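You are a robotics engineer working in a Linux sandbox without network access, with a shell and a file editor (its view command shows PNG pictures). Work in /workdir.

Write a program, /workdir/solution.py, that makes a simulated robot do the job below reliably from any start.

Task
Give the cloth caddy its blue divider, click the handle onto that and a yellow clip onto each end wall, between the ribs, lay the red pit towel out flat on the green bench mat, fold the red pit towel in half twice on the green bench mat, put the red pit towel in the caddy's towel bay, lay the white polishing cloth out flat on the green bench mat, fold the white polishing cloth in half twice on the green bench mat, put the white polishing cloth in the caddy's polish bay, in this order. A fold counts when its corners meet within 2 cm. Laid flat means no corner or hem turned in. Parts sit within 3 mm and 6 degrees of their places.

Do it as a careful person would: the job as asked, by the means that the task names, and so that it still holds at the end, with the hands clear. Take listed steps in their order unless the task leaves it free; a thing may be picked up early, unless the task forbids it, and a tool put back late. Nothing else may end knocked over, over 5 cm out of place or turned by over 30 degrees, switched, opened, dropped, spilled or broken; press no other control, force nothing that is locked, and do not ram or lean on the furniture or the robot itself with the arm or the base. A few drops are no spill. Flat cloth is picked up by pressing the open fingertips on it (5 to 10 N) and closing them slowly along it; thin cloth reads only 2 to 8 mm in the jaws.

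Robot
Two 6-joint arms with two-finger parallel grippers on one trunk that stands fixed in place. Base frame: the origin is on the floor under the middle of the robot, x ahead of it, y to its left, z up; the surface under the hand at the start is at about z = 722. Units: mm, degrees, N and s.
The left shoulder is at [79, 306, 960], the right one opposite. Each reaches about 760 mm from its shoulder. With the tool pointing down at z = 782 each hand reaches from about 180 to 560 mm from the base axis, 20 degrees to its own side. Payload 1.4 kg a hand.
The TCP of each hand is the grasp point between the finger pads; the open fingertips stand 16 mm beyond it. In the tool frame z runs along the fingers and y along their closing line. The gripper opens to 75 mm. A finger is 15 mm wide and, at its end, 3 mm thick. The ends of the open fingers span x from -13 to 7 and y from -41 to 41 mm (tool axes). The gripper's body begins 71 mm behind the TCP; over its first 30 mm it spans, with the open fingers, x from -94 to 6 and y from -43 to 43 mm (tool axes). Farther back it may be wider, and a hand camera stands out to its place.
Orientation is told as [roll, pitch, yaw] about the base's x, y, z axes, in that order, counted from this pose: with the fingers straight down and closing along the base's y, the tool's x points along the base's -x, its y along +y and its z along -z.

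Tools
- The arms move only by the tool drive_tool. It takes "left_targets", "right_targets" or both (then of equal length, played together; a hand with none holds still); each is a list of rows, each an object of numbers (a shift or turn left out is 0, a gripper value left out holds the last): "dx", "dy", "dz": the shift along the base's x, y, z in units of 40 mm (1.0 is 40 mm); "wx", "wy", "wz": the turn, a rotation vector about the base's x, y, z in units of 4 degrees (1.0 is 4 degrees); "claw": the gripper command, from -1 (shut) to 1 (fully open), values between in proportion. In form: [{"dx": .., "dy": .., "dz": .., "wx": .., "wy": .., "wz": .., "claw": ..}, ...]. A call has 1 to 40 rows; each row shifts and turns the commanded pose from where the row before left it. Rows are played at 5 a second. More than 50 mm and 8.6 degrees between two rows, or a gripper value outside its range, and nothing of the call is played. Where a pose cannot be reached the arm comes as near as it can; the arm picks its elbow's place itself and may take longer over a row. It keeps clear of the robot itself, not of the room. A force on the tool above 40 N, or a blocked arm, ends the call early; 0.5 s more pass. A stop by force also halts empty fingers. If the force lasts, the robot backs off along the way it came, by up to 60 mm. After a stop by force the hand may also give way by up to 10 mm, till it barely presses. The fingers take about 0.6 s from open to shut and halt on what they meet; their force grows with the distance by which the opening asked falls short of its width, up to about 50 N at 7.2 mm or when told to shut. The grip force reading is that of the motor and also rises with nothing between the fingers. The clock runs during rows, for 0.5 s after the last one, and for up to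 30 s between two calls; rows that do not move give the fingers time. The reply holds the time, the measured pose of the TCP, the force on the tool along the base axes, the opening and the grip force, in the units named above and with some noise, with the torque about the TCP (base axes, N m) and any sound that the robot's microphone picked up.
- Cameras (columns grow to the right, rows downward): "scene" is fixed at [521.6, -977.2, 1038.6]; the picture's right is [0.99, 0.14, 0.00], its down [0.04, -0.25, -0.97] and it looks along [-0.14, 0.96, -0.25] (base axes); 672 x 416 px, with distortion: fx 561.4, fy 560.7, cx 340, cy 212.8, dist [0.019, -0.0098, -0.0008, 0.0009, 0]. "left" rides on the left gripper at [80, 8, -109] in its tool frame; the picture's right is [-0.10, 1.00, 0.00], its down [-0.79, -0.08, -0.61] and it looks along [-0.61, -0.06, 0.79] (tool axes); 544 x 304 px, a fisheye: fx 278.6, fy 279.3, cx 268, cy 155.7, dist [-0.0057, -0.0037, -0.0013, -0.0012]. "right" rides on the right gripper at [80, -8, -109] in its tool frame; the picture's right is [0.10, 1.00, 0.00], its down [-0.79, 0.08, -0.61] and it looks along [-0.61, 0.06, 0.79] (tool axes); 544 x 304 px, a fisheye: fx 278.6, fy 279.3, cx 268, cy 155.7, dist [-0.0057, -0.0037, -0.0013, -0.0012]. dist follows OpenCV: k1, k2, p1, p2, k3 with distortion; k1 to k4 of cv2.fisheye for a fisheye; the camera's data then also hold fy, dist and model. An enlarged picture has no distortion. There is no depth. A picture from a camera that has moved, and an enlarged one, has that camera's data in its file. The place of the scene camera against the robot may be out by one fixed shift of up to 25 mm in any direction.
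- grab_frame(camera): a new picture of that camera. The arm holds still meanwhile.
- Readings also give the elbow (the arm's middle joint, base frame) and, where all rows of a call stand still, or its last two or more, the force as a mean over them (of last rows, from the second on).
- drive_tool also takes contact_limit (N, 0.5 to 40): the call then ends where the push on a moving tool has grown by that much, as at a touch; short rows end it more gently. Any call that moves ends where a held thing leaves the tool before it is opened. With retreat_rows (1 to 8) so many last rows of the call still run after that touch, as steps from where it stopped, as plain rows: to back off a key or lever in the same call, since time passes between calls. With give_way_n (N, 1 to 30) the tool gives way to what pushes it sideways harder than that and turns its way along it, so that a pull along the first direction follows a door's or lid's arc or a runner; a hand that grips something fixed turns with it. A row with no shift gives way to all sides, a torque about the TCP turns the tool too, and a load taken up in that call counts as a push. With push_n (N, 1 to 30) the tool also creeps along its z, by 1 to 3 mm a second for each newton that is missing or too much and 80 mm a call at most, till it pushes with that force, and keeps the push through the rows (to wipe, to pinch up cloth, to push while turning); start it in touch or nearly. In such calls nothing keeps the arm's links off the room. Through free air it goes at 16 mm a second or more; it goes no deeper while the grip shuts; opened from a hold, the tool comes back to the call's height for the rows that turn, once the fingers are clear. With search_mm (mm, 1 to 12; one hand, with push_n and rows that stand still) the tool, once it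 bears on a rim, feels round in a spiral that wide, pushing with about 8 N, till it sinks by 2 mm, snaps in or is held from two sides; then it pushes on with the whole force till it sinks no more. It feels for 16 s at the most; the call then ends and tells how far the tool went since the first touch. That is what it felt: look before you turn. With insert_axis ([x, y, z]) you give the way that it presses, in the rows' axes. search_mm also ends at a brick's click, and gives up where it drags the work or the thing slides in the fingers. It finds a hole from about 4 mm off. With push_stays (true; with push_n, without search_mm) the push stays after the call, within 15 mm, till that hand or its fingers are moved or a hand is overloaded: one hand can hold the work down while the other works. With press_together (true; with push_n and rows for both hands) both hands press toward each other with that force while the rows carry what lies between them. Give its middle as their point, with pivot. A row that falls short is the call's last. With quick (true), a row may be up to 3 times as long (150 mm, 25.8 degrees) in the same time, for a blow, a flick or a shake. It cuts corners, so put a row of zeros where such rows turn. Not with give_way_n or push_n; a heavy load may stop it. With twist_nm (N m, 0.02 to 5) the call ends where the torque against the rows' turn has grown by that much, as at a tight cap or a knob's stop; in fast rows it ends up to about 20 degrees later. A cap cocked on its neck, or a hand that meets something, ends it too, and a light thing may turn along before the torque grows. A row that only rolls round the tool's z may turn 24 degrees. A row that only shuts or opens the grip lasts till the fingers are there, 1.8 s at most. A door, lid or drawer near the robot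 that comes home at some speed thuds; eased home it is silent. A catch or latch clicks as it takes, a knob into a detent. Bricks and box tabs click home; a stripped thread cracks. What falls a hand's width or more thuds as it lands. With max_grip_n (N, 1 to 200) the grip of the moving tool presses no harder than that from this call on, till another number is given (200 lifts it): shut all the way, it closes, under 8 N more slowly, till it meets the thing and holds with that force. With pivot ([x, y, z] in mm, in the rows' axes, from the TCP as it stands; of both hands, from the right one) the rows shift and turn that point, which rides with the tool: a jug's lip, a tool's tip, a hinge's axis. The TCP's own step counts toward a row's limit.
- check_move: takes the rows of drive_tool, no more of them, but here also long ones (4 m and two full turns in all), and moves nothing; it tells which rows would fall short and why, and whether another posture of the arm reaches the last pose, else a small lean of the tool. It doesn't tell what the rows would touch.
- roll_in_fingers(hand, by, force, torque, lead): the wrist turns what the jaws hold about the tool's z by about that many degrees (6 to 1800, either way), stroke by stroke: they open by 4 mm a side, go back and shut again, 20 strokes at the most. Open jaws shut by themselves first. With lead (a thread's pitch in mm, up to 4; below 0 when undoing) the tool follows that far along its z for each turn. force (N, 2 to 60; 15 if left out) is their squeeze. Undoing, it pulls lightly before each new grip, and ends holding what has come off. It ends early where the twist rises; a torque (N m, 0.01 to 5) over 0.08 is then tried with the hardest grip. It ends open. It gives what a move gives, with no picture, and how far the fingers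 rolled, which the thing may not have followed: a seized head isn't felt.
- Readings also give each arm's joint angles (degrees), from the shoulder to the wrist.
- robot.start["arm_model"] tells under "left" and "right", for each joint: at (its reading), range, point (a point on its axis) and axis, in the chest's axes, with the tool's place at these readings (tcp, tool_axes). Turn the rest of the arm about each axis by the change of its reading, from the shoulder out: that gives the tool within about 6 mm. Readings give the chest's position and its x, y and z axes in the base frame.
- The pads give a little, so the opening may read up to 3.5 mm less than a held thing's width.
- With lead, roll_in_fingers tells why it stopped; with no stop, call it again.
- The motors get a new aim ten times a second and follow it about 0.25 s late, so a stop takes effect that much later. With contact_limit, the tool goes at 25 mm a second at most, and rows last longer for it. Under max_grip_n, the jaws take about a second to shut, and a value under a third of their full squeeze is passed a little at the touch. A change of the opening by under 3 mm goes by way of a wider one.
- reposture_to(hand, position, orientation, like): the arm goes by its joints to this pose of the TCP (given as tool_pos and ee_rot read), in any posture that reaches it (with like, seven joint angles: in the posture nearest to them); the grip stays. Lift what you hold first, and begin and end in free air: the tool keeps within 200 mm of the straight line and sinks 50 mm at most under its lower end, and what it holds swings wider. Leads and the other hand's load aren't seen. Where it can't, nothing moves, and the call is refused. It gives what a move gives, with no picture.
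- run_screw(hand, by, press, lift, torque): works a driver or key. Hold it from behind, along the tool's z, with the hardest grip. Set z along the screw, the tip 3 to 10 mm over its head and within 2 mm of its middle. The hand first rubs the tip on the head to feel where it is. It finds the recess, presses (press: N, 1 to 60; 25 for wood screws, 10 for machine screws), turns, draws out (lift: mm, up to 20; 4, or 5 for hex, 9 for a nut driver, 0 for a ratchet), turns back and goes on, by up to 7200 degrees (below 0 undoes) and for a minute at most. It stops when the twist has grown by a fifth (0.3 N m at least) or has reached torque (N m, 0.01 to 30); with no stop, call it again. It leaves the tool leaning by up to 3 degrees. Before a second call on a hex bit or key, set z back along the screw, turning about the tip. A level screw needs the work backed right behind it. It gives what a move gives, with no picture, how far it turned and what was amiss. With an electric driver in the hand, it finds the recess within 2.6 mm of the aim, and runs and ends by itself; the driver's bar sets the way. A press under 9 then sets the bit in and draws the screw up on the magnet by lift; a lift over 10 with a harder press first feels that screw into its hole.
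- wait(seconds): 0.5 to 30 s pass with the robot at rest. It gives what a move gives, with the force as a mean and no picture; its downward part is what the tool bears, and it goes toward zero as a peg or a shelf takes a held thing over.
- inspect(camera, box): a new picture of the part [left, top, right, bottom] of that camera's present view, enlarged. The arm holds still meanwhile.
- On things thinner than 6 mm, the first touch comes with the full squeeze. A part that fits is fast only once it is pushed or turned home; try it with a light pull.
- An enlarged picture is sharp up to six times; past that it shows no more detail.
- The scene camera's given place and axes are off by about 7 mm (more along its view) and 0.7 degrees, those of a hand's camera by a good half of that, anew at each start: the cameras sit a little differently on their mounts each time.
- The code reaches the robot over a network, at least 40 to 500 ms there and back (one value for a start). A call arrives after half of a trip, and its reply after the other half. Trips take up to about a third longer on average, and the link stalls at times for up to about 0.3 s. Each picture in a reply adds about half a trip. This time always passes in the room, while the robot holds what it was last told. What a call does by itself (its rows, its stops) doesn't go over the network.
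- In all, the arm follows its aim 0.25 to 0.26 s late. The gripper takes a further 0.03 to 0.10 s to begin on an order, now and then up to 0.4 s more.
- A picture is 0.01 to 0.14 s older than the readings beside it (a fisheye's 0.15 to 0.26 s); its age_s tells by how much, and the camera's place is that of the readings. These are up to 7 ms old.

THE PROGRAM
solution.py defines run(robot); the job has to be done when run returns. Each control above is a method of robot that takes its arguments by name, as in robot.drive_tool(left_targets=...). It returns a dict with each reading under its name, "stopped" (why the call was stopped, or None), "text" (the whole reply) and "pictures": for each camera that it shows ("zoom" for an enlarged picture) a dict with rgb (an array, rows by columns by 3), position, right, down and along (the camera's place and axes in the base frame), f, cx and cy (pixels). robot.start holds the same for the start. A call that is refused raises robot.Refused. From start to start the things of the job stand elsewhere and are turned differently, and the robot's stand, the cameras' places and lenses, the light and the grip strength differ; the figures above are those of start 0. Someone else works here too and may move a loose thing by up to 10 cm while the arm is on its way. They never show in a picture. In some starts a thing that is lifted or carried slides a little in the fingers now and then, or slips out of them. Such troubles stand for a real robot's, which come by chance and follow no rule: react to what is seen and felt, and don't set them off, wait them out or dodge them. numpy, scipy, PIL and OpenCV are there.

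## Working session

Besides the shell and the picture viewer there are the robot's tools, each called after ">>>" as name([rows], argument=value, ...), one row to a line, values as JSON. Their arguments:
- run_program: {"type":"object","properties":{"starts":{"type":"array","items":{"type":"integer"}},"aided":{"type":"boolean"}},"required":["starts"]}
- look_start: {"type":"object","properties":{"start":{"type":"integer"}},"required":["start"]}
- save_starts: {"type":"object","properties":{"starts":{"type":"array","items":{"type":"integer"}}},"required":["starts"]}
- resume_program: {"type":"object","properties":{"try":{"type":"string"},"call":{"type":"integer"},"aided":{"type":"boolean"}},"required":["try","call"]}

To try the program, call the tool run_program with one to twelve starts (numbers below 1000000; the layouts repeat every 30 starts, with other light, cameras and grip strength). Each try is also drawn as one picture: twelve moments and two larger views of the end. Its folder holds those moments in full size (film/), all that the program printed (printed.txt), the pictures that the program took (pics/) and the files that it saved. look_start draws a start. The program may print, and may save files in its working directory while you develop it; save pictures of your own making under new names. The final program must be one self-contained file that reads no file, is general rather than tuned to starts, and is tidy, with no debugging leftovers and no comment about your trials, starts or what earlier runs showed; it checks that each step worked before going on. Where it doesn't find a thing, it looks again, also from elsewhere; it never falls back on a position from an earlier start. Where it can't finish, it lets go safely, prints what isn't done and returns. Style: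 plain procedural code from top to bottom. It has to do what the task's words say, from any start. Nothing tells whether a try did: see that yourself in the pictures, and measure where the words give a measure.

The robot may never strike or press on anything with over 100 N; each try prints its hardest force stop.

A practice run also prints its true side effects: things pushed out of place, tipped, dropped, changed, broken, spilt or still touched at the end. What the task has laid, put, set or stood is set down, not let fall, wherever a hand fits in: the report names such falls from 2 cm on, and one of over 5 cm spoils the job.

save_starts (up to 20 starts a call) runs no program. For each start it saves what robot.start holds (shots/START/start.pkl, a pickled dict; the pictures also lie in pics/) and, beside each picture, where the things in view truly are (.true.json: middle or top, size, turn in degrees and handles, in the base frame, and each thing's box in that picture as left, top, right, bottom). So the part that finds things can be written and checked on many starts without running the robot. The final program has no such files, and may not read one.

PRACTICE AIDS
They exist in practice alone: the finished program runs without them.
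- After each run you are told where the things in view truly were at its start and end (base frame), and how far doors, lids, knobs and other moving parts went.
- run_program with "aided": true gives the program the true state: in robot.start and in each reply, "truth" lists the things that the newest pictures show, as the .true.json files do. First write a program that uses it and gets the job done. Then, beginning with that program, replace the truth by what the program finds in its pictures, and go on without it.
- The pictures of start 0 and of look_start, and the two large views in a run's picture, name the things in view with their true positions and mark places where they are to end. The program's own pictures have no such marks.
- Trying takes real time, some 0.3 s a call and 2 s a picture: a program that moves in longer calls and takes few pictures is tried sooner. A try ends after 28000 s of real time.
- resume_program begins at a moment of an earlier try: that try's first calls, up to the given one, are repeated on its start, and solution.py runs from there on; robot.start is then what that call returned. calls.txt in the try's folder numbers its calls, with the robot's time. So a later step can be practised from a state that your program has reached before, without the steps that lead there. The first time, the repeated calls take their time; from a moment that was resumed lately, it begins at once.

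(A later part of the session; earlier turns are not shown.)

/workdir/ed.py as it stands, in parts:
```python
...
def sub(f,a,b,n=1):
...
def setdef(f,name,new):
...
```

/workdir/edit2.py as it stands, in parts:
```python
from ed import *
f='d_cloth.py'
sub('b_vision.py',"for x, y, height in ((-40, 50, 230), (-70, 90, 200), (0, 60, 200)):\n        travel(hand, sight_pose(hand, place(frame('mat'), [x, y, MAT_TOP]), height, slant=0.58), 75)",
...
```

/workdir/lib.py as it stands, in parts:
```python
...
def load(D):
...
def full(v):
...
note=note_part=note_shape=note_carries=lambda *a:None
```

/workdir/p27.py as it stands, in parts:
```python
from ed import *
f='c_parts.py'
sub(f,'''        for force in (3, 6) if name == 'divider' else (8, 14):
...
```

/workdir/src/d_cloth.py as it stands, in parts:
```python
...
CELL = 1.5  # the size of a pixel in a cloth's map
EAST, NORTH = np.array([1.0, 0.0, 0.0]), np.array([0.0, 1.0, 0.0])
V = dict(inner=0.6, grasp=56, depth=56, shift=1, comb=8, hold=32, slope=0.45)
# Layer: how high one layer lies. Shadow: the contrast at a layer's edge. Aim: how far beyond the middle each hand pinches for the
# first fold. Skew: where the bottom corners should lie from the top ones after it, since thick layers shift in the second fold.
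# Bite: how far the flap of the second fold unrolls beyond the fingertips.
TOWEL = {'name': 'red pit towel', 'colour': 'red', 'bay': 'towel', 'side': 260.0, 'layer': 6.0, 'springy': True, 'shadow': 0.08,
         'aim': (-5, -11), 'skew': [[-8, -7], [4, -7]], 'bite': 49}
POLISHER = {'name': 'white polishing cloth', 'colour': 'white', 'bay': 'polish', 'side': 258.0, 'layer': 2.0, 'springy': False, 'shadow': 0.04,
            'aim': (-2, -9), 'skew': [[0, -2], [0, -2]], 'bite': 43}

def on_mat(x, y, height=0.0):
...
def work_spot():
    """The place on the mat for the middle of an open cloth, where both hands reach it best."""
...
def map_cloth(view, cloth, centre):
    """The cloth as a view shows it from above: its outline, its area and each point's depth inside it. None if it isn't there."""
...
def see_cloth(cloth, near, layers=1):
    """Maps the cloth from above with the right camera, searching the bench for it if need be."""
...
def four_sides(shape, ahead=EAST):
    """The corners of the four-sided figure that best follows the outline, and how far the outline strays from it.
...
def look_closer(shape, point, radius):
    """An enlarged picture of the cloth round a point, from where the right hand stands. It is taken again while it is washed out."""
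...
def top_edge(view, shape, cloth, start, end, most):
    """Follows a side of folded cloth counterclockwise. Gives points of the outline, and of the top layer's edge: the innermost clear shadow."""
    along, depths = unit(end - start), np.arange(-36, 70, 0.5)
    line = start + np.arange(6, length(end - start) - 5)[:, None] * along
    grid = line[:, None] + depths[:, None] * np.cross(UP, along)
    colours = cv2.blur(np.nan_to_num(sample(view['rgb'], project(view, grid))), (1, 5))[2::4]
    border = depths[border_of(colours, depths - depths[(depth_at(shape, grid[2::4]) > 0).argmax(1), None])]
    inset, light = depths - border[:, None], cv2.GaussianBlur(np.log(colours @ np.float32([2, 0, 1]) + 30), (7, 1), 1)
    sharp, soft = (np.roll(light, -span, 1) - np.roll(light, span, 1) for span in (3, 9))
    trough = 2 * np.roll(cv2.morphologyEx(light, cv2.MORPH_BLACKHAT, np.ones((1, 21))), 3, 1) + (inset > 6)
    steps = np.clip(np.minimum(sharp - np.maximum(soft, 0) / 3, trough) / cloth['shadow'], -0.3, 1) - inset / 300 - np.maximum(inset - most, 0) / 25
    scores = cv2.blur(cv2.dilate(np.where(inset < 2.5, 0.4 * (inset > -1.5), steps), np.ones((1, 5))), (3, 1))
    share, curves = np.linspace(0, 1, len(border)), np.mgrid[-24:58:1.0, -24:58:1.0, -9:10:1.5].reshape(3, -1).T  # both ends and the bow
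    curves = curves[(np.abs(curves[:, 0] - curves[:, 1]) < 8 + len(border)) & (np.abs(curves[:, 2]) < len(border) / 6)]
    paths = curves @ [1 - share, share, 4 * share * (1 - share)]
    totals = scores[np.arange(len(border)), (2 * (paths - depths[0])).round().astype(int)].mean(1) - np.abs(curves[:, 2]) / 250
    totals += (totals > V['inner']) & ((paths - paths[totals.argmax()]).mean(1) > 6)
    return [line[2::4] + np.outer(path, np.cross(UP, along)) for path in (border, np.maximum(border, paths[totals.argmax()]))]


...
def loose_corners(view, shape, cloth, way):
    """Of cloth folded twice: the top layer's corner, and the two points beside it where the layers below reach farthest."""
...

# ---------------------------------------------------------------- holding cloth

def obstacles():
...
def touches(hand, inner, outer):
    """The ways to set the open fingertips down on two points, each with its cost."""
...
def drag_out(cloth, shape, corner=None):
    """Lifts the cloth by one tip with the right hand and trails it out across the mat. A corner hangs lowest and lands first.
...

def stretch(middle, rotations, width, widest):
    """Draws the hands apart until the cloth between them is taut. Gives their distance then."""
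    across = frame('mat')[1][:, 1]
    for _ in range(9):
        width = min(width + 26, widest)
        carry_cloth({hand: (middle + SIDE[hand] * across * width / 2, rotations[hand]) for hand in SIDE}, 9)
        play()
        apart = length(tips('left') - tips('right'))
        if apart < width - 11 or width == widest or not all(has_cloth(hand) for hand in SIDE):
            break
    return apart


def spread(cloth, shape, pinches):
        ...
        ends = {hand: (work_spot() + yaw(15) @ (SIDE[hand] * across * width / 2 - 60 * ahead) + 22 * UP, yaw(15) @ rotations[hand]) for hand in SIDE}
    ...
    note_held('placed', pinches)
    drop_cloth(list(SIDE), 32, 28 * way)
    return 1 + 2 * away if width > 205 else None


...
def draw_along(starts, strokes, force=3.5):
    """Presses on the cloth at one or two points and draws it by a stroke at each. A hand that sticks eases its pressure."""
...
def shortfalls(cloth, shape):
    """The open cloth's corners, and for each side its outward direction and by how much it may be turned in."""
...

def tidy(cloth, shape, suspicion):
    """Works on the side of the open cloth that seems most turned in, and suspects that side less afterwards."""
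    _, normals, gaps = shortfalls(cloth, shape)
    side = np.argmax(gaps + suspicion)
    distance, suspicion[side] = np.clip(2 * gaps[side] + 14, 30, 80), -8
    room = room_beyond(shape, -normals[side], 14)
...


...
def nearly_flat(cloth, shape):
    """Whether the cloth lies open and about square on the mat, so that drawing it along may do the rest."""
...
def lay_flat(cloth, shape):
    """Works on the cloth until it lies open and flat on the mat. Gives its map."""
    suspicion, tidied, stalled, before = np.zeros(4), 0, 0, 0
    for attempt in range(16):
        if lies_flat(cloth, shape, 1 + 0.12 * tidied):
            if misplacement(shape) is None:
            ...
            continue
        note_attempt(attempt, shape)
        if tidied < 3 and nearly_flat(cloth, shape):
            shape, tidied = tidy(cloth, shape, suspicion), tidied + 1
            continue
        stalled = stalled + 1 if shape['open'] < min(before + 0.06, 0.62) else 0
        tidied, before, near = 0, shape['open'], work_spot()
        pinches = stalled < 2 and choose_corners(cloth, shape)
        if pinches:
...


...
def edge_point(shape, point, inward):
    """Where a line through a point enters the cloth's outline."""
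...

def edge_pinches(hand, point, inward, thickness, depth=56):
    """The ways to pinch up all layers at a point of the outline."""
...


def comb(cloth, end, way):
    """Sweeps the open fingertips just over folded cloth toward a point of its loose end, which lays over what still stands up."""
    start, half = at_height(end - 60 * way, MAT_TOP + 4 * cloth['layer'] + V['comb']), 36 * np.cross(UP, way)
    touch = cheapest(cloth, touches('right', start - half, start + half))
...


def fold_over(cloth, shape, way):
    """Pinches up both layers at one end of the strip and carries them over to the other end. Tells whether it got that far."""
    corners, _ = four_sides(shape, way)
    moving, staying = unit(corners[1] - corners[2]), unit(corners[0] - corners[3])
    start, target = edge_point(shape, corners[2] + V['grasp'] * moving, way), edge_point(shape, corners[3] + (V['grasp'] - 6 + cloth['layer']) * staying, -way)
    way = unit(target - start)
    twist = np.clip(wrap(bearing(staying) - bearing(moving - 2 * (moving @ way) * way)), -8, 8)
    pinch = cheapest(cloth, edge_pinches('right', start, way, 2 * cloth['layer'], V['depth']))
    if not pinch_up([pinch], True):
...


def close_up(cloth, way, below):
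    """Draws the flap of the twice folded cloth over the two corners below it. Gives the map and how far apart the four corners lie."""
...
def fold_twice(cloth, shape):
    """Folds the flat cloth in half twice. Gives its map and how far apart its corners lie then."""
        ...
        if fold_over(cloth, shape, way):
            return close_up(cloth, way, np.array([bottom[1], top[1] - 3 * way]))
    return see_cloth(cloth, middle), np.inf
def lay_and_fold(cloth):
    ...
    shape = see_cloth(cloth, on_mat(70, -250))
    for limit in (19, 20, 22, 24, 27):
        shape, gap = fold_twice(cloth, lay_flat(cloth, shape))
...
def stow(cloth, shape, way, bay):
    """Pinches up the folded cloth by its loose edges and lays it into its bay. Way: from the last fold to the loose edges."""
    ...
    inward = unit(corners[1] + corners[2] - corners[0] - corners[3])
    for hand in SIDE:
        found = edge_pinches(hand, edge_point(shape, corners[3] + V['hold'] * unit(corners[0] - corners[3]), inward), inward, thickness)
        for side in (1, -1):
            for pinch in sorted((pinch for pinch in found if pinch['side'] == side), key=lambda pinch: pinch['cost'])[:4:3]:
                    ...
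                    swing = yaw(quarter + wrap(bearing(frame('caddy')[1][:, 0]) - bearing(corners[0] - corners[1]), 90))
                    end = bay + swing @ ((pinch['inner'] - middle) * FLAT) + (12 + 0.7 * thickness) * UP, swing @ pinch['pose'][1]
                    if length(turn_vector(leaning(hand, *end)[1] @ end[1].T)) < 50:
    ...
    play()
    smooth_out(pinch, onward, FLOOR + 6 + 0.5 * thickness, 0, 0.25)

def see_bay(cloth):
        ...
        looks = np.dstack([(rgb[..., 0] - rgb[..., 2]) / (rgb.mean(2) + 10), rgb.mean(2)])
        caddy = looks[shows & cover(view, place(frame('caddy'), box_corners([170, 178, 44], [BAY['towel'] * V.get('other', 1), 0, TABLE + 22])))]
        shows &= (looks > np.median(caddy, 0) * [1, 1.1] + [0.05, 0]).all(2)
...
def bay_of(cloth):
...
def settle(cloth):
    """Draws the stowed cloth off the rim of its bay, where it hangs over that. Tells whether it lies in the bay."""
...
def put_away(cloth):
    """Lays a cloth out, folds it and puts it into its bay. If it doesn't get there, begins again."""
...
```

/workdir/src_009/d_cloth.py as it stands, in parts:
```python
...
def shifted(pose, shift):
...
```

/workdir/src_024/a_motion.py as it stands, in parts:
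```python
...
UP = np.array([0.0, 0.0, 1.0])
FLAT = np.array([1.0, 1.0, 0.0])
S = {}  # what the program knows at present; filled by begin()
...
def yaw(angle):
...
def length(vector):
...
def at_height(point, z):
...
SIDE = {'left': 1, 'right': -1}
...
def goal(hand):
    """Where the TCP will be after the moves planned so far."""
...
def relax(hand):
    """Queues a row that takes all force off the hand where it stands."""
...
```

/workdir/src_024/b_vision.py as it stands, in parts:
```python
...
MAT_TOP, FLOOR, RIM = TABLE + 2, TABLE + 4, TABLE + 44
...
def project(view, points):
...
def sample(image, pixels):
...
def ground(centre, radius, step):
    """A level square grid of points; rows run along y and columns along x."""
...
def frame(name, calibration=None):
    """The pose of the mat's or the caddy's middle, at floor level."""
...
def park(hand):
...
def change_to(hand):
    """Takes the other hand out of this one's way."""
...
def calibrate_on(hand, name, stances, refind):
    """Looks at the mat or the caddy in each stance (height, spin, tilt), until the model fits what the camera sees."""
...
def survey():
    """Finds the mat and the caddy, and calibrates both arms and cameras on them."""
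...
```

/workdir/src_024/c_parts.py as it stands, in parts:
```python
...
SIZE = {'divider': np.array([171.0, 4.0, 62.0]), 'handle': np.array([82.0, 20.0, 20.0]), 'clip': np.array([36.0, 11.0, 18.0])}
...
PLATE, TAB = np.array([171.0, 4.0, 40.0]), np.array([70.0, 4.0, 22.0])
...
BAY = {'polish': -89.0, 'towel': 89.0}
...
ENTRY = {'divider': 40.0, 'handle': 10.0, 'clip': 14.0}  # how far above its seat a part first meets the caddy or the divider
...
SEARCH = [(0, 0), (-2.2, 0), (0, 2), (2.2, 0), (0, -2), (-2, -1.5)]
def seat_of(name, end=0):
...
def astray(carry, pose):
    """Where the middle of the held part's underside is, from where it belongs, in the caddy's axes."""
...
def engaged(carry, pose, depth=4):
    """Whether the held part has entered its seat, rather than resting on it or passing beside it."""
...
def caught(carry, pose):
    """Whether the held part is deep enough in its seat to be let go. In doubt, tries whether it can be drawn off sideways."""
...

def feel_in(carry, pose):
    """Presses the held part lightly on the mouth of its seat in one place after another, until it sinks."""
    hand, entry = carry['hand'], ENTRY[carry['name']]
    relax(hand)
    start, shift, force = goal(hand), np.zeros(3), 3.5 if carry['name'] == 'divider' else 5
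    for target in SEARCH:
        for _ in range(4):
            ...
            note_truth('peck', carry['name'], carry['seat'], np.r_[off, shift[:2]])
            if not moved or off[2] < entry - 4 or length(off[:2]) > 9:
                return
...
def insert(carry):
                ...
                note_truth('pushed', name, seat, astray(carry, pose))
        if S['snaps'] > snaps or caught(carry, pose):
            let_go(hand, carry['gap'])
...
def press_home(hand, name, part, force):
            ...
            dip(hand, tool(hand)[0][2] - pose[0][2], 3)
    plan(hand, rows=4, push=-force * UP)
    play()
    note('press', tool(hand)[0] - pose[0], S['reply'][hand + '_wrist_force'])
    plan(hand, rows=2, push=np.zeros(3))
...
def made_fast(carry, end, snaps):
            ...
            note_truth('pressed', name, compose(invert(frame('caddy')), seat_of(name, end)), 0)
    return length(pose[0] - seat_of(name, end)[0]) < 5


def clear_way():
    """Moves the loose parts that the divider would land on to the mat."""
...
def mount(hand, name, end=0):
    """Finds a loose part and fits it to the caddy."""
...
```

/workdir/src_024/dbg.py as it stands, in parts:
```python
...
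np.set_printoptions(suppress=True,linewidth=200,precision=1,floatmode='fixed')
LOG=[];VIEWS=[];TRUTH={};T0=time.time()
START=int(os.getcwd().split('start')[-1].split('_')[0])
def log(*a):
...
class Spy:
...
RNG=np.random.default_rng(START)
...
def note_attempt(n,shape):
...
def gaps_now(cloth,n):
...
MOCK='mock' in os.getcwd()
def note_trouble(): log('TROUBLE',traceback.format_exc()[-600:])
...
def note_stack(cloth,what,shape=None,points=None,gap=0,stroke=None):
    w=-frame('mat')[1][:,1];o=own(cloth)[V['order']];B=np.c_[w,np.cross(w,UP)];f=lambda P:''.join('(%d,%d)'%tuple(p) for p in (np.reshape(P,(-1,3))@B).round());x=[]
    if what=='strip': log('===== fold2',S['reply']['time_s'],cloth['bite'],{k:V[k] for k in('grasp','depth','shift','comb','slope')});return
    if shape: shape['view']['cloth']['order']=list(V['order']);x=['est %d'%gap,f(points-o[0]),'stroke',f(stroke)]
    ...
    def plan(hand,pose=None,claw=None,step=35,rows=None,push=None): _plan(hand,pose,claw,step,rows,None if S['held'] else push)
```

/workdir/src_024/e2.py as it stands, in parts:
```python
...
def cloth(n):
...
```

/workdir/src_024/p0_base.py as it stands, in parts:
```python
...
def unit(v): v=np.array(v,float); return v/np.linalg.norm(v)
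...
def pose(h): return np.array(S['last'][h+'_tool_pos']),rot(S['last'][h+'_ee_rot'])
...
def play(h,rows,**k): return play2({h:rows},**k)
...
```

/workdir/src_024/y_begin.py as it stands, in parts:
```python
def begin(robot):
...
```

```bash
cd /workdir; python3 - <<'E'
from ed import *
f='d_cloth.py'
sub(f,"V = dict(inner=0.6, grasp=56, depth=56, shift=1, comb=8, hold=32, slope=0.45)\n","")
sub(f,"V['inner']","0.6")
sub(f,"""# Bite: how far the flap of the second fold unrolls beyond the fingertips.
""","""# Bite: how far the flap of the second fold unrolls beyond the fingertips. Fold, lift: the edge pinches for that fold and for stowing.
""")
sub(f,"""'aim': (-5, -11), 'skew': [[-8, -7], [4, -7]], 'bite': 49}""","""'aim': (-5, -11), 'skew': [[-8, -7], [3, -7]], 'bite': 55,
         'fold': {'along': 56, 'depth': 56, 'rise': 8.4, 'shift': 1.3, 'force': 8},
         'lift': {'along': 32, 'depth': 56, 'rise': 16.8, 'shift': 1, 'force': 8}}""")
sub(f,"""'aim': (-2, -9), 'skew': [[0, -2], [0, -2]], 'bite': 43}""","""'aim': (-2, -9), 'skew': [[0, -2], [2, -2]], 'bite': 49,
            'fold': {'along': 56, 'depth': 56, 'rise': 1.8, 'shift': 1, 'force': 8},
            'lift': {'along': 28, 'depth': 44, 'rise': 5.6, 'shift': 1, 'force': 8}}""")
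setdef(f,'edge_pinches','''
def edge_pinches(hand, point, inward, style):
    """The ways to pinch up all layers at a point of the outline: one fingertip stands on the mat, the other on the cloth."""
    outer, inner = at_height(point - 6 * inward, MAT_TOP), at_height(point + style['depth'] * inward, MAT_TOP + style['rise'])
    return [dict(touch, inward=inward, **style) for touch in touches(hand, inner, outer)]
''')
sub(f,"+ V['comb']","+ 8")
sub(f,"""    moving, staying = unit(corners[1] - corners[2]), unit(corners[0] - corners[3])
""","""    moving, staying, along = unit(corners[1] - corners[2]), unit(corners[0] - corners[3]), cloth['fold']['along']
""")
sub(f,"V['grasp']","along",0)
sub(f,"2 * cloth['layer'], V['depth'])","cloth['fold'])")
sub(f,"""    for hand in SIDE:
        found = edge_pinches(hand, edge_point(shape, corners[3] + V['hold'] * unit(corners[0] - corners[3]), inward), inward, thickness)
""","""    for hand in SIDE:
        found = edge_pinches(hand, edge_point(shape, corners[3] + cloth['lift']['along'] * unit(corners[0] - corners[3]), inward), inward, cloth['lift'])
""")
sub(f,"""    corners, _ = four_sides(shape, way)
    middle, options, thickness""","""    corners = four_sides(shape, way)[0][cloth['lift'].get('order', [0, 1, 2, 3])]
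    middle, options, thickness""")
sub(f,"FLOOR + 6 + 0.5 * thickness, 0, 0.25)","FLOOR + 6 + cloth['lift'].get('high', 0) + 0.5 * thickness, 0, cloth['lift'].get('share', 0.25))")
sub(f,"(12 + 0.7 * thickness) * UP","(12 + 0.5 * cloth['lift'].get('high', 0) + 0.7 * thickness) * UP")
sub(f,"BAY['towel'] * V.get('other', 1)","-BAY[cloth['bay']]")
setdef(f,'close_up','''
def widest(points):
    return length(points[..., None, :] - points[..., None, :, :]).max(axis=(-1, -2))


def drawn(cloth, stack, strokes):
    """Where the four corners of a stack, from the bottom up, come to lie after strokes on its top: the lower layers follow in part."""
    follows = [0, 0.6, 0.9, 1] if cloth['springy'] else np.clip(length(strokes)[..., None] / 45, [0, 0.1, 0.2, 1], [0, 0.1, 0.8, 1])
    return stack + np.array(follows)[..., None] * strokes[..., None, :]


def close_up(cloth, way, below):
    """Draws the flap of the twice folded cloth over the two corners below it. Gives the map and how far apart the four corners lie."""
    inward, strokes = np.cross(UP, way), ground(np.zeros(3), 50, 2).reshape(-1, 3)
    strokes = strokes[strokes @ way > (-7 if cloth['springy'] else -50)]
    for attempt in range(4):
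        shape = see_cloth(cloth, at_height(below[0] + 56 * (inward - way), MAT_TOP), 4)
        corners, stray = four_sides(shape, way)
        if not 0.22 < shape['open'] < 0.33 or stray > 16:
            return shape, np.inf
        view = look_closer(shape, (corners[3] + shape['middle']) / 2, 95)
        top, end, side = loose_corners(view, shape, cloth, way) * FLAT
        if edge_crosses(view, cloth, at_height(top + 38 * (inward - way), MAT_TOP + 4 * cloth['layer'])):
            return shape, np.inf
        third = end if ((end - below) @ way).min() > 3 else top + np.clip((end - top) @ way, 0, 6 + 2 * cloth['layer']) * way
        stack, gap = np.array([*below, third, top]), widest(np.array([*below, top, end, side]))
        stroke = strokes[np.argmin(widest(drawn(cloth, stack, strokes)) + 0.12 * length(strokes))]
        note_stack(cloth, 'seen', shape, np.r_[stack, [end, side]], gap, stroke)
        if gap < 15 + attempt or attempt == 3 or widest(drawn(cloth, stack, stroke)) > widest(stack) - 3:
            break
        start = top + 34 * inward - (26 if stroke @ way > -4 else 60) * way
        draw_along([at_height(start, MAT_TOP + 3.5 * cloth['layer'])], stroke + 2 * cloth['springy'] * unit(stroke), 1.5)
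        below = drawn(cloth, stack, stroke)[:2]
    return shape, gap
''')
sub(f,"np.array([bottom[1], top[1] - 3 * way]))","np.array([bottom[1] - 0.8 * cloth['layer'] * way, top[1] - (2 + cloth['layer'] / 2) * way]) * FLAT)")
sub(f,"""# ---------------------------------------------------------------- holding cloth
""",'''def edge_crosses(view, cloth, point):
    """Whether the sharp edge of a layer shows on the cloth round a point."""
    colours = np.nan_to_num(sample(view['rgb'], project(view, ground(point, 30, 0.5))))
    light = cv2.GaussianBlur(np.log(colours @ np.float32([2, 0, 1]) + 30), (0, 0), 1)
    sharp, soft = (cv2.morphologyEx(light, cv2.MORPH_GRADIENT, np.ones((span, span))) for span in (4, 13))
    return np.percentile(sharp - soft / 3, 99) > 2.2 * cloth['shadow']


# ---------------------------------------------------------------- holding cloth
''')
sub(f,'''def tidy(cloth''','''def roll_out(cloth, shape):
    """Draws a hem that lies folded back on top of the cloth outward until it flips open. Tells whether there was one."""
    corners = four_sides(shape)[0] + 1.5 * cloth['layer'] * UP
    for side in np.flatnonzero(shortfalls(cloth, shape)[2] > 12):
        outline, edge = (points[[4, -5]] for points in top_edge(shape['view'], shape, cloth, corners[side], corners[(side + 1) % 4], 55))
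        turned = length(outline - edge) > 14
        if turned.any():
            note('roll out', side, length(outline - edge))
            draw_along((edge + 7 * unit(outline - edge))[turned], 2 * (outline - edge)[turned], 2.5)
            return True
    return False


def tidy(cloth''')
sub(f,"""    _, normals, gaps = shortfalls(cloth, shape)
    side = np.argmax""","""    if cloth['springy'] and roll_out(cloth, shape):
        return see_cloth(cloth, work_spot())
    _, normals, gaps = shortfalls(cloth, shape)
    side = np.argmax""")
sub(f,"""        _, normals, gaps = shortfalls(cloth, shape)
        note('tidy back', gaps)
""","")
sub(f,"32, 28 * way)","32, (50 if cloth['springy'] else 28) * way)")
sub(f,"if shape['open'] < min(before + 0.06, 0.62) else 0","if shape['open'] < min(before + 0.06, 0.62) or abs(shape['open'] - before) < 0.005 else 0")
sub(f,"for attempt in range(16):","for attempt in range(22):")
sub(f,"def stretch(middle, rotations, width, widest)","def stretch(middle, rotations, width, most)")
sub(f,"min(width + 26, widest)","min(width + 26, most)")
sub(f,"width == widest","width == most")
E
grep -n "V\[\|V\.get" src/[a-d]_*.py
cat > u8.py <<'E'
from lib import *
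import lib
for d in sorted(sum([glob.glob(f'runs/{b}_start*') for b in sys.argv[1:]],[])):
    if not os.path.exists(d+'/log.pkl'): continue
    L,Vs=load(d);Cs=[v for v in Vs if 'cloth' in v and 'cal' in v]
    for i,v in enumerate(Cs):
        cl=v['cloth'];cloth=TOWEL if cl['springy'] else POLISHER;t=cl['truth']
        if .74<t['lies_open']<.99 and cloth['springy']:
            sh=map_cloth(full(v),cloth,at_height(cl['outline'].mean(0),MAT_TOP+1+cloth['layer']/2))
            lib.draw_along=lambda s,k,f:print('ROLL',k[:,:2].round().tolist(),end='')
            print('|',d[-3:],v['call'],t['lies_open'],'NF' if nearly_flat(cloth,sh) else '',end=' ');four_sides(sh)[1]<40 and roll_out(cloth,sh)
E
python3 u8.py 021
```

```text
| 180 37 0.93  | 180 44 0.87 NF ROLL [[-89.0, -2.0], [-56.0, -1.0]]| 180 242 0.81 NF ROLL [[-8.0, 30.0]]| 180 249 0.84 NF ROLL [[-100.0, -0.0], [-63.0, -0.0]]| 180 256 0.84 NF ROLL [[-103.0, 0.0], [-62.0, 0.0]]| 184 46 0.93 NF | 184 52 0.81  ROLL [[-2.0, 30.0]]| 184 259 0.98 NF | 186 37 0.93  | 186 138 0.92 NF | 198 45 0.89 NF ROLL [[-84.0, -2.0], [-59.0, -1.0]]| 198 60 0.75  ROLL [[96.0, 11.0], [107.0, 13.0]]| 198 69 0.87 NF ROLL [[65.0, 1.0], [79.0, 2.0]]| 198 87 0.77  | 198 94 0.96 NF | 198 111 0.94 NF | 198 127 0.93 NF | 198 134 0.75  ROLL [[10.0, 43.0]]| 198 144 0.91  | 198 151 0.81  ROLL [[-71.0, -1.0], [-68.0, -1.0]]| 198 158 0.75  ROLL [[70.0, 2.0], [72.0, 3.0]]| 198 167 0.93 NF | 198 181 0.79  ROLL [[38.0, -9.0]]| 198 188 0.78  ROLL [[88.0, 8.0], [71.0, 6.0]]| 198 204 0.81  ROLL [[-75.0, -1.0], [-105.0, -2.0]]| 202 46 0.83 NF ROLL [[-94.0, -3.0], [-60.0, -2.0]]| 202 64 0.84  ROLL [[-87.0, 20.0], [-51.0, 12.0]]| 202 71 0.87 NF ROLL [[-87.0, 6.0], [-64.0, 5.0]]| 202 88 0.9 NF | 202 221 0.81 NF ROLL [[-93.0, 2.0], [-87.0, 2.0]]| 204 47 0.87 NF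 ROLL [[-61.0, 11.0]]| 204 63 0.92 NF | 204 69 0.95 NF | 204 237 0.88 NF ROLL [[76.0, 1.0], [90.0, 1.0]]| 208 46 0.96 NF | 208 52 0.85  | 208 61 0.97 NF | 208 250 0.79  ROLL [[-7.0, 69.0]]| 208 258 0.9  
```

```bash
cd /workdir; python3 - <<'E'
from ed import *
f='d_cloth.py'
setdef(f,'roll_out','''
def roll_out(cloth, shape):
    """Draws a springy hem that lies folded back on top of the open cloth outward until it flips open. Tells whether there was one."""
    corners, stray = four_sides(shape)
    if not cloth['springy'] or shape['open'] < 0.72 or stray > 24 or length((shape['middle'] - on_mat(0, 0)) * FLAT) > 80:
        return False
    corners = corners + 1.5 * cloth['layer'] * UP
    flaps = [np.array(top_edge(shape['view'], shape, cloth, corners[side], corners[(side + 1) % 4], 55))[:, [4, -5]]
             for side in np.flatnonzero(shortfalls(cloth, shape)[2] > 12)]
    folds, edges = max(flaps, key=lambda flap: length(flap[0] - flap[1]).sum(), default=np.zeros((2, 2, 3)))
    turned = length(folds - edges) > 17
    if turned.any():
        note('roll out', length(folds - edges))
        draw_along((0.35 * folds + 0.65 * edges)[turned], 1.5 * (folds - edges)[turned], 2.5)
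    return turned.any()
''')
sub(f,"""    if cloth['springy'] and roll_out(cloth, shape):
        return see_cloth(cloth, work_spot())
""","")
sub(f,"""        note_attempt(attempt, shape)
""","""        note_attempt(attempt, shape)
        if S['reply']['time_s'] > PATIENCE:
            raise RuntimeError('the job has taken too long')
        if tidied < 2 and roll_out(cloth, shape):
            shape, tidied = see_cloth(cloth, work_spot()), tidied + 1
            continue
""")
sub(f,"1 + 0.12 * tidied","1 + 0.08 * tidied")
sub(f,"EAST, NORTH =","PATIENCE = 2000.0  # after so many seconds no cloth is laid out anew\nEAST, NORTH =")
sub(f,"(19, 20, 22, 24, 27)","(18.5, 19, 19, 20, 20, 22)")
f='c_parts.py'
sub(f,'''def feel_in(carry, pose):
    """Presses the held part lightly on the mouth of its seat in one place after another, until it sinks."""
    hand, entry = carry['hand'], ENTRY[carry['name']]
    relax(hand)
    start, shift, force = goal(hand), np.zeros(3), 3.5 if carry['name'] == 'divider' else 5
    for target in SEARCH:''','''def feel_in(carry, pose, places, force, level):
    """Presses the held part on the mouth of its seat in one place after another, until it snaps in or sinks below a level."""
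    hand, snaps = carry['hand'], S['snaps']
    relax(hand)
    start, shift = goal(hand), np.zeros(3)
    for target in places:''')
sub(f,"if not moved or off[2] < entry - 4 or","if not moved or S['snaps'] > snaps or off[2] < level or")
sub(f,"        feel_in(carry, pose)\n","        feel_in(carry, pose, SEARCH, 3.5 if name == 'divider' else 5, entry - 4)\n")
sub(f,"""        if S['snaps'] > snaps or caught(""","""        if name == 'handle' and S['snaps'] == snaps and engaged(carry, pose, 2.5):
            feel_in(carry, pose, [(astray(carry, pose)[0], y) for y in (-3, 3, -5, 5, 0)], 10, -6)
        if S['snaps'] > snaps or caught(""")
sub(f,"""    plan(hand, rows=4, push=-force * UP)
    play()
    note('press'""","""    if name == 'handle' and abs(part[1][2, 0]) > 0.09:  # its high end rests on the divider's tab, and is drawn off that
        plan(hand, rows=2, push=-4 * UP)
        plan(hand, shifted(goal(hand), 12 * np.sign(part[1][2, 0]) * part[1][:, 0]), rows=4)
    plan(hand, rows=4, push=-force * UP)
    play()
    note('press'""")
sub(f,"    return length(pose[0] - seat_of(name, end)[0]) < 5\n","    return length(pose[0] - seat_of(name, end)[0]) < 5 and pose[1][2, 2] > np.cos(np.radians(8))\n")
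f='dbg.py'
sub(f,"{k:V[k] for k in('grasp','depth','shift','comb','slope')}","list(cloth['fold'].values())")
E
cat > src/e16.py <<'E'
LIMIT=3350
FULL=(269,150,198,205)
class Late(Exception): pass
def late(t):
    if time.time()-T0>t or S['reply']['time_s']>t*.55: raise Late()
def draw(n,shape):
    late(2950 if START in FULL else 2800);log('--- op',n,S['reply']['time_s'])
def trial(cloth):
    S['cloth']=cloth;shape=see_cloth(cloth,on_mat(70,-250));w=-frame('mat')[1][:,1];ch=lambda *a:a[RNG.integers(len(a))]
    for round_ in range(6):
        shape=lay_flat(cloth,shape);log('FLAT');late(2950)
        cloth['fold'].update(along=ch(46,56),shift=ch(1,1.3));cloth['bite']=47+5*(cloth['fold']['shift']>1)
        shape,gap=fold_twice(cloth,shape);log('GAP',float(gap))
        for n in range(5):
            if not MOCK and not(shape['open']<.33 and gaps_now(cloth,2)<(42 if n==0 else 32)): break
            late(3200);real=time.time()-T0>2600 and n>0 or time.time()-T0>3000 or MOCK and n==3
            fold=RNG.random()<.3
            cloth['lift']=dict(along=ch(30,60) if fold else ch(20,32),depth=ch(28,40,54),rise=ch(3,6),shift=ch(1,1.5),force=ch(5,8),high=ch(0,12),share=ch(.25,.8),order=[1,0,3,2] if fold else [0,1,2,3])
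            log('===== stow',S['reply']['time_s'],list(cloth['lift'].values())[:-1],int(fold),int(real));note_stack(cloth,'before')
            if real:
                cloth['bay']='towel';stow(cloth,shape,w,bay_of(cloth));note_stack(cloth,'stowed');log('SETTLE',settle(cloth));note_stack(cloth,'settled');return
            b=on_mat(np.clip(410-frame('mat')[0][0],-60,25),-40,0);stow(cloth,shape,w,b);shape=see_cloth(cloth,b,4);note_stack(cloth,'stowed');log('VIRTUAL',(shape['middle']-b)[:2],(shape['outline']-b).min(0)[:2],(shape['outline']-b).max(0)[:2])
        late(2600);log('===== unfold',S['reply']['time_s'])
        if shape['open']<.7: drag_out(cloth,shape,on_mat(-120,-160));shape=see_cloth(cloth,work_spot())
def main(robot):
    begin(robot);survey();V.update(draw=draw)
    try:
        if START in FULL:
            try:
                clear_way();change_to('right');calibrate_on('right', 'caddy', [(190, -20, 40)], False)
                for h,n,e in(('right','divider',0),('left','handle',0),('left','clip',-1),('left','clip',1)):
                    log('=====',n,e,S['reply']['time_s']);mount(h,n,e)
            except RuntimeError: note_trouble();S['held']={};S['queue']={h:[] for h in SIDE}
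            log('===== assembled',S['reply']['time_s']);S['squeeze']=22
            for cloth in (TOWEL,POLISHER): put_away(cloth);note_stack(cloth,'settled');log('===== done',S['reply']['time_s'])
            for h in SIDE: park(h);play()
        else:
            S['squeeze']=22;S['holder']=((on_mat(190,75,30),np.eye(3)),np.array([30.,180,64]))
            S['fitted']=[((np.array([0,0,746.]),yaw(90)),PLATE),((np.array([0,0,777.]),yaw(90)),TAB),((np.array([0,0,788.]),yaw(90)),SIZE['handle'])]
            trial(POLISHER)
    except Late: log('LATE')
E
./build.sh e16; ./mk.sh 150 181
```

```text
150 calls 26 sim s 47 lowest 833 cpu 1.8 [] {}
  File "/workdir/solution.py", line 2675, in main
    begin(robot);survey();V.update(draw=draw)
NameError: name 'V' is not defined
181 calls 26 sim s 47 lowest 829 cpu 1.7 [] {}
  File "/workdir/solution.py", line 2675, in main
    begin(robot);survey();V.update(draw=draw)
NameError: name 'V' is not defined
```

```bash
cd /workdir; sed -i 's/^LOG=\[\];VIEWS/V={};LOG=[];VIEWS/' src/dbg.py; ./build.sh e16; ./mk.sh 150 181; grep -E "STACK|=====|EXC|TROUBLE|Error" /tmp/mock_start150/log.txt | cut -c1-150 | head -40;  grep -E "STACK|=====|EXC|TROUBLE|Error" /tmp/mock_start181/log.txt | cut -c1-150 | head -20
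```

```text
150 calls 720 sim s 1629 lowest 683 cpu 64.3 [('put_away>lay_and_fold>lay_flat>tidy>see_cloth>look>look', (338, 'left', [-36.0, 68.0, 29.0, 50.0, 74.0, -25.0]))] {('arms', 'put_away>lay_and_fold>lay_flat>tidy>see_cloth>look>look'): (10, 655, 4)}
  File "/workdir/solution.py", line 2425, in lay_and_fold
    raise RuntimeError(f"the corners of the {cloth['name']} would not meet")
RuntimeError: the corners of the red pit towel would not meet
181 calls 140 sim s 343 lowest 704 cpu 14.1 [] {}
34 ===== divider 0 61.4
89 ===== handle 0 160.4
111 ===== clip -1 198.6
173 ===== clip 1 306.6
232 ===== assembled 408.0
261 ===== fold red 479.8 (-5, -11)
285 ===== fold2 539.6 55 [56, 56, 8.4, 1.3, 8]
291 STACK fold gap 182 (0,129)(-129,129)(-129,0) z [3 3 3 3] 0.5
294 STACK seen gap 182 (0,129)(-129,129)(-129,0) z [3 3 3 3] 0.5 est 18 (12,138)(12,138)(-3,129)(-3,129)(-3,128)(-4,129) stroke (16,10)
301 STACK seen gap 182 (0,129)(-129,129)(-129,0) z [3 3 3 3] 0.5 est 29 (12,138)(21,144)(-2,129)(-3,129)(-2,126)(-4,129) stroke (14,12)
308 STACK seen gap 182 (0,129)(-129,129)(-129,0) z [3 3 3 3] 0.5 est 40 (12,138)(30,152)(-3,129)(-3,129)(-3,128)(-3,128) stroke (16,10)
315 STACK seen gap 182 (0,129)(-129,129)(-129,0) z [3 3 3 3] 0.5 est 52 (12,138)(39,158)(-2,129)(-3,129)(-2,126)(-4,128) stroke (14,12)
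342 ===== fold red 679.8 (-5, -11)
366 ===== fold2 739.4 55 [56, 56, 8.4, 1.3, 8]
372 STACK fold gap 182 (0,129)(-129,129)(-129,0) z [3 3 3 3] 0.5
375 STACK seen gap 182 (0,129)(-129,129)(-129,0) z [3 3 3 3] 0.5 est 18 (12,138)(12,138)(-2,130)(-3,130)(-2,125)(-4,128) stroke (16,8)
382 STACK seen gap 182 (0,129)(-129,129)(-129,0) z [3 3 3 3] 0.5 est 29 (12,138)(21,143)(-2,130)(-3,130)(-2,125)(-4,128) stroke (16,8)
389 STACK seen gap 182 (0,129)(-129,129)(-129,0) z [3 3 3 3] 0.5 est 39 (12,138)(31,148)(-2,129)(-2,129)(-2,125)(-4,128) stroke (16,8)
396 STACK seen gap 182 (0,129)(-129,129)(-129,0) z [3 3 3 3] 0.5 est 50 (12,138)(41,152)(-2,129)(-2,129)(-3,127)(-3,128) stroke (16,8)
421 ===== fold red 880.6 (-5, -11)
445 ===== fold2 940.2 55 [56, 56, 8.4, 1.3, 8]
451 STACK fold gap 182 (0,129)(-129,129)(-129,0) z [3 3 3 3] 0.5
454 STACK seen gap 182 (0,129)(-129,129)(-129,0) z [3 3 3 3] 0.5 est 16 (11,136)(10,136)(-2,130)(-2,130)(-2,127)(-4,128) stroke (14,8)
461 STACK seen gap 182 (0,129)(-129,129)(-129,0) z [3 3 3 3] 0.5 est 26 (11,136)(19,141)(-2,130)(-3,130)(-2,125)(-4,128) stroke (14,6)
468 STACK seen gap 182 (0,129)(-129,129)(-129,0) z [3 3 3 3] 0.5 est 35 (11,136)(27,145)(-2,130)(-2,130)(-2,127)(-4,128) stroke (14,8)
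475 STACK seen gap 182 (0,129)(-129,129)(-129,0) z [3 3 3 3] 0.5 est 44 (11,136)(36,149)(-2,130)(-2,130)(-2,127)(-4,128) stroke (14,8)
500 ===== fold red 1081.4 (-5, -11)
524 ===== fold2 1141.0 55 [56, 56, 8.4, 1.3, 8]
530 STACK fold gap 182 (0,129)(-129,129)(-129,0) z [3 3 3 3] 0.5
533 STACK seen gap 182 (0,129)(-129,129)(-129,0) z [3 3 3 3] 0.5 est 16 (10,137)(10,137)(-2,129)(-2,129)(-3,128)(-4,129) stroke (14,8)
540 STACK seen gap 182 (0,129)(-129,129)(-129,0) z [3 3 3 3] 0.5 est 26 (11,137)(19,142)(-2,129)(-2,129)(-2,126)(-4,129) stroke (14,8)
547 STACK seen gap 182 (0,129)(-129,129)(-129,0) z [3 3 3 3] 0.5 est 35 (11,137)(27,146)(-2,129)(-2,129)(-2,127)(-4,129) stroke (14,8)
554 STACK seen gap 182 (0,129)(-129,129)(-129,0) z [3 3 3 3] 0.5 est 45 (11,137)(36,151)(-2,129)(-2,129)(-3,128)(-3,128) stroke (14,8)
580 ===== fold red 1279.2 (-5, -11)
604 ===== fold2 1338.8 55 [56, 56, 8.4, 1.3, 8]
610 STACK fold gap 182 (0,129)(-129,129)(-129,0) z [3 3 3 3] 0.5
613 STACK seen gap 182 (0,129)(-129,129)(-129,0) z [3 3 3 3] 0.5 est 18 (11,140)(11,140)(-2,130)(-3,130)(-2,127)(-4,129) stroke (14,10)
620 STACK seen gap 182 (0,129)(-129,129)(-129,0) z [3 3 3 3] 0.5 est 28 (11,140)(19,146)(-2,130)(-3,130)(-2,128)(-3,128) stroke (14,12)
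627 STACK seen gap 182 (0,129)(-129,129)(-129,0) z [3 3 3 3] 0.5 est 39 (11,140)(27,153)(-2,130)(-3,130)(-2,128)(-3,128) stroke (12,14)
634 STACK seen gap 182 (0,129)(-129,129)(-129,0) z [3 3 3 3] 0.5 est 50 (11,140)(35,161)(-2,129)(-3,129)(-2,128)(-4,129) stroke (14,12)
51 ===== fold white 115.4 (-2, -9)
76 ===== fold2 174.0 52 [56, 56, 1.8, 1.3, 8]
82 STACK fold gap 182 (-1,129)(-130,128)(-129,-1) z [3 3 3 3] 0.5
87 STACK seen gap 182 (-1,129)(-130,128)(-129,-1) z [3 3 3 3] 0.5 est 16 (12,135)(10,135)(-2,129)(-2,129)(-2,126)(-3,127) stroke (12,8)
94 STACK seen gap 182 (-1,129)(-130,128)(-129,-1) z [3 3 3 3] 0.5 est 17 (11,135)(11,136)(-1,128)(-2,128)(-1,124)(-3,127) stroke (16,6)
101 STACK seen gap 182 (-1,129)(-130,128)(-129,-1) z [3 3 3 3] 0.5 est 18 (11,135)(13,136)(-1,129)(-2,129)(-1,124)(-3,127) stroke (14,12)
108 STACK seen gap 182 (-1,129)(-130,128)(-129,-1) z [3 3 3 3] 0.5 est 20 (11,135)(14,138)(-1,127)(-2,127)(-1,124)(-3,127) stroke (18,12)
108 ===== stow 249.6 [32, 40, 6, 1.5, 8, 12, 0.25] 0 0
108 STACK before gap 182 (-1,129)(-130,128)(-129,-1) z [3 3 3 3] 0.5
116 STACK stowed gap 178 (-1,126)(-127,125)(-126,-1) z [3 3 3 3] 0.5
116 ===== stow 271.6 [32, 40, 3, 1.5, 5, 12, 0.25] 0 0
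116 STACK before gap 178 (-1,126)(-127,125)(-126,-1) z [3 3 3 3] 0.5
124 STACK stowed gap 178 (-1,126)(-127,125)(-126,-1) z [3 3 3 3] 0.5
124 ===== stow 293.2 [20, 54, 3, 1, 5, 12, 0.8] 0 0
124 STACK before gap 178 (-1,126)(-127,125)(-126,-1) z [3 3 3 3] 0.5
132 STACK stowed gap 178 (-1,126)(-127,125)(-126,-1) z [3 3 3 3] 0.5
132 ===== stow 316.4 [32, 54, 6, 1, 5, 0, 0.25] 0 1
132 STACK before gap 178 (-1,126)(-127,125)(-126,-1) z [3 3 3 3] 0.5
138 STACK stowed gap 178 (-1,126)(-127,125)(-126,-1) z [3 3 3 3] 0.5
140 STACK settled gap 178 (-1,126)(-127,125)(-126,-1) z [3 3 3 3] 0.5
```

```bash
cd /workdir; python3 - <<'E'
from ed import *
f='d_cloth.py'
sub(f,"        below = drawn(cloth, stack, stroke)[:2]\n","")
sub(f,"        third = end if","        below = below if stack is None else drawn(cloth, stack, top - stack[3])[:2]\n        third = end if")
sub(f,"    inward, strokes = np.cross(UP, way), ground(np.zeros(3), 50, 2).reshape(-1, 3)\n","    inward, strokes, stack = np.cross(UP, way), ground(np.zeros(3), 50, 2).reshape(-1, 3), None\n")
E
./build.sh e16; ./mk.sh 150 205; grep -E "STACK|=====|EXC|TROUBLE|Error|bay" /tmp/mock_start150/log.txt | cut -c1-110 | tail -12
```

```text
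The red pit towel is folded; its corners measure 18 mm apart, give or take 5.
The white polishing cloth is folded; its corners measure 13 mm apart, give or take 5.
150 calls 478 sim s 1027 lowest 683 cpu 44.0 [('put_away>lay_and_fold>lay_flat>tidy>see_cloth>look>look', (338, 'left', [-36.0, 68.0, 29.0, 50.0, 74.0, -25.0]))] {('arms', 'put_away>lay_and_fold>lay_flat>tidy>see_cloth>look>look'): (4, 430, 2)}
The red pit towel is folded; its corners measure 18 mm apart, give or take 5.
The white polishing cloth is folded; its corners measure 12 mm apart, give or take 5.
205 calls 509 sim s 1084 lowest 685 cpu 50.1 [] {('arms', 'put_away>lay_and_fold>lay_flat>tidy>see_cloth>look>look'): (11, 372, 7)}
  File "/workdir/solution.py", line 1025, in find_parts
    raise RuntimeError(f'no loose {name} was found standing upright')
RuntimeError: no loose clip was found standing upright
402 STACK stowed gap 178 (0,126)(-126,126)(-126,0) z [3 3 3 3] 0.5
404 bay 0.50113136 0
404 STACK settled gap 178 (0,126)(-126,126)(-126,0) z [3 3 3 3] 0.5
404 ===== done 833.2
433 ===== fold white 906.0 (-2, -9)
457 ===== fold2 965.6 49 [56, 56, 1.8, 1, 8]
463 STACK fold gap 182 (0,129)(-129,129)(-129,0) z [3 3 3 3] 0.5
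468 STACK seen gap 182 (0,129)(-129,129)(-129,0) z [3 3 3 3] 0.5 est 13 (9,135)(8,135)(0,129)(-1,129)(0,125)(-
474 STACK stowed gap 178 (0,126)(-125,126)(-126,0) z [3 3 3 3] 0.5
476 bay 0.5801015 0
476 STACK settled gap 178 (0,126)(-125,126)(-126,0) z [3 3 3 3] 0.5
476 ===== done 1023.0
```

```bash
cd /workdir; cat runs/021_start*/log.txt | grep TEXT | grep -v "hardest press" | sed -E 's/^[0-9]+ TEXT //; s/do>//; s/lay_flat>//; s/[0-9]+(\.[0-9]+)?/N/g' | cut -c1-190 | sort | uniq -c | sort -rn | head -14
```

```text
     14 fold_twice>first_fold>pinch_up>send ['stopped in row N (right hand): the held thing left the tool; the commanded pose is now the measured one']
      8 fold_twice>first_fold>pinch_up>send ['stopped in row N (left hand): the held thing left the tool; the commanded pose is now the measured one']
      2 spread>lay>carried>send ["right hand out of reach, approached as far as the arm can: row N (row N: the arm would meet the robot's body; short by N mm and N degrees)"]
      1 tidy>pull_out>draw_along>send ['stopped in row N (left hand): the force on the tool passed its limit at N N (the readings are from after the stop); the commanded pose is now the measured one
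      1 spread>pinch_up>send ['stopped in row N (right hand): the held thing left the tool; the commanded pose is now the measured one']
```

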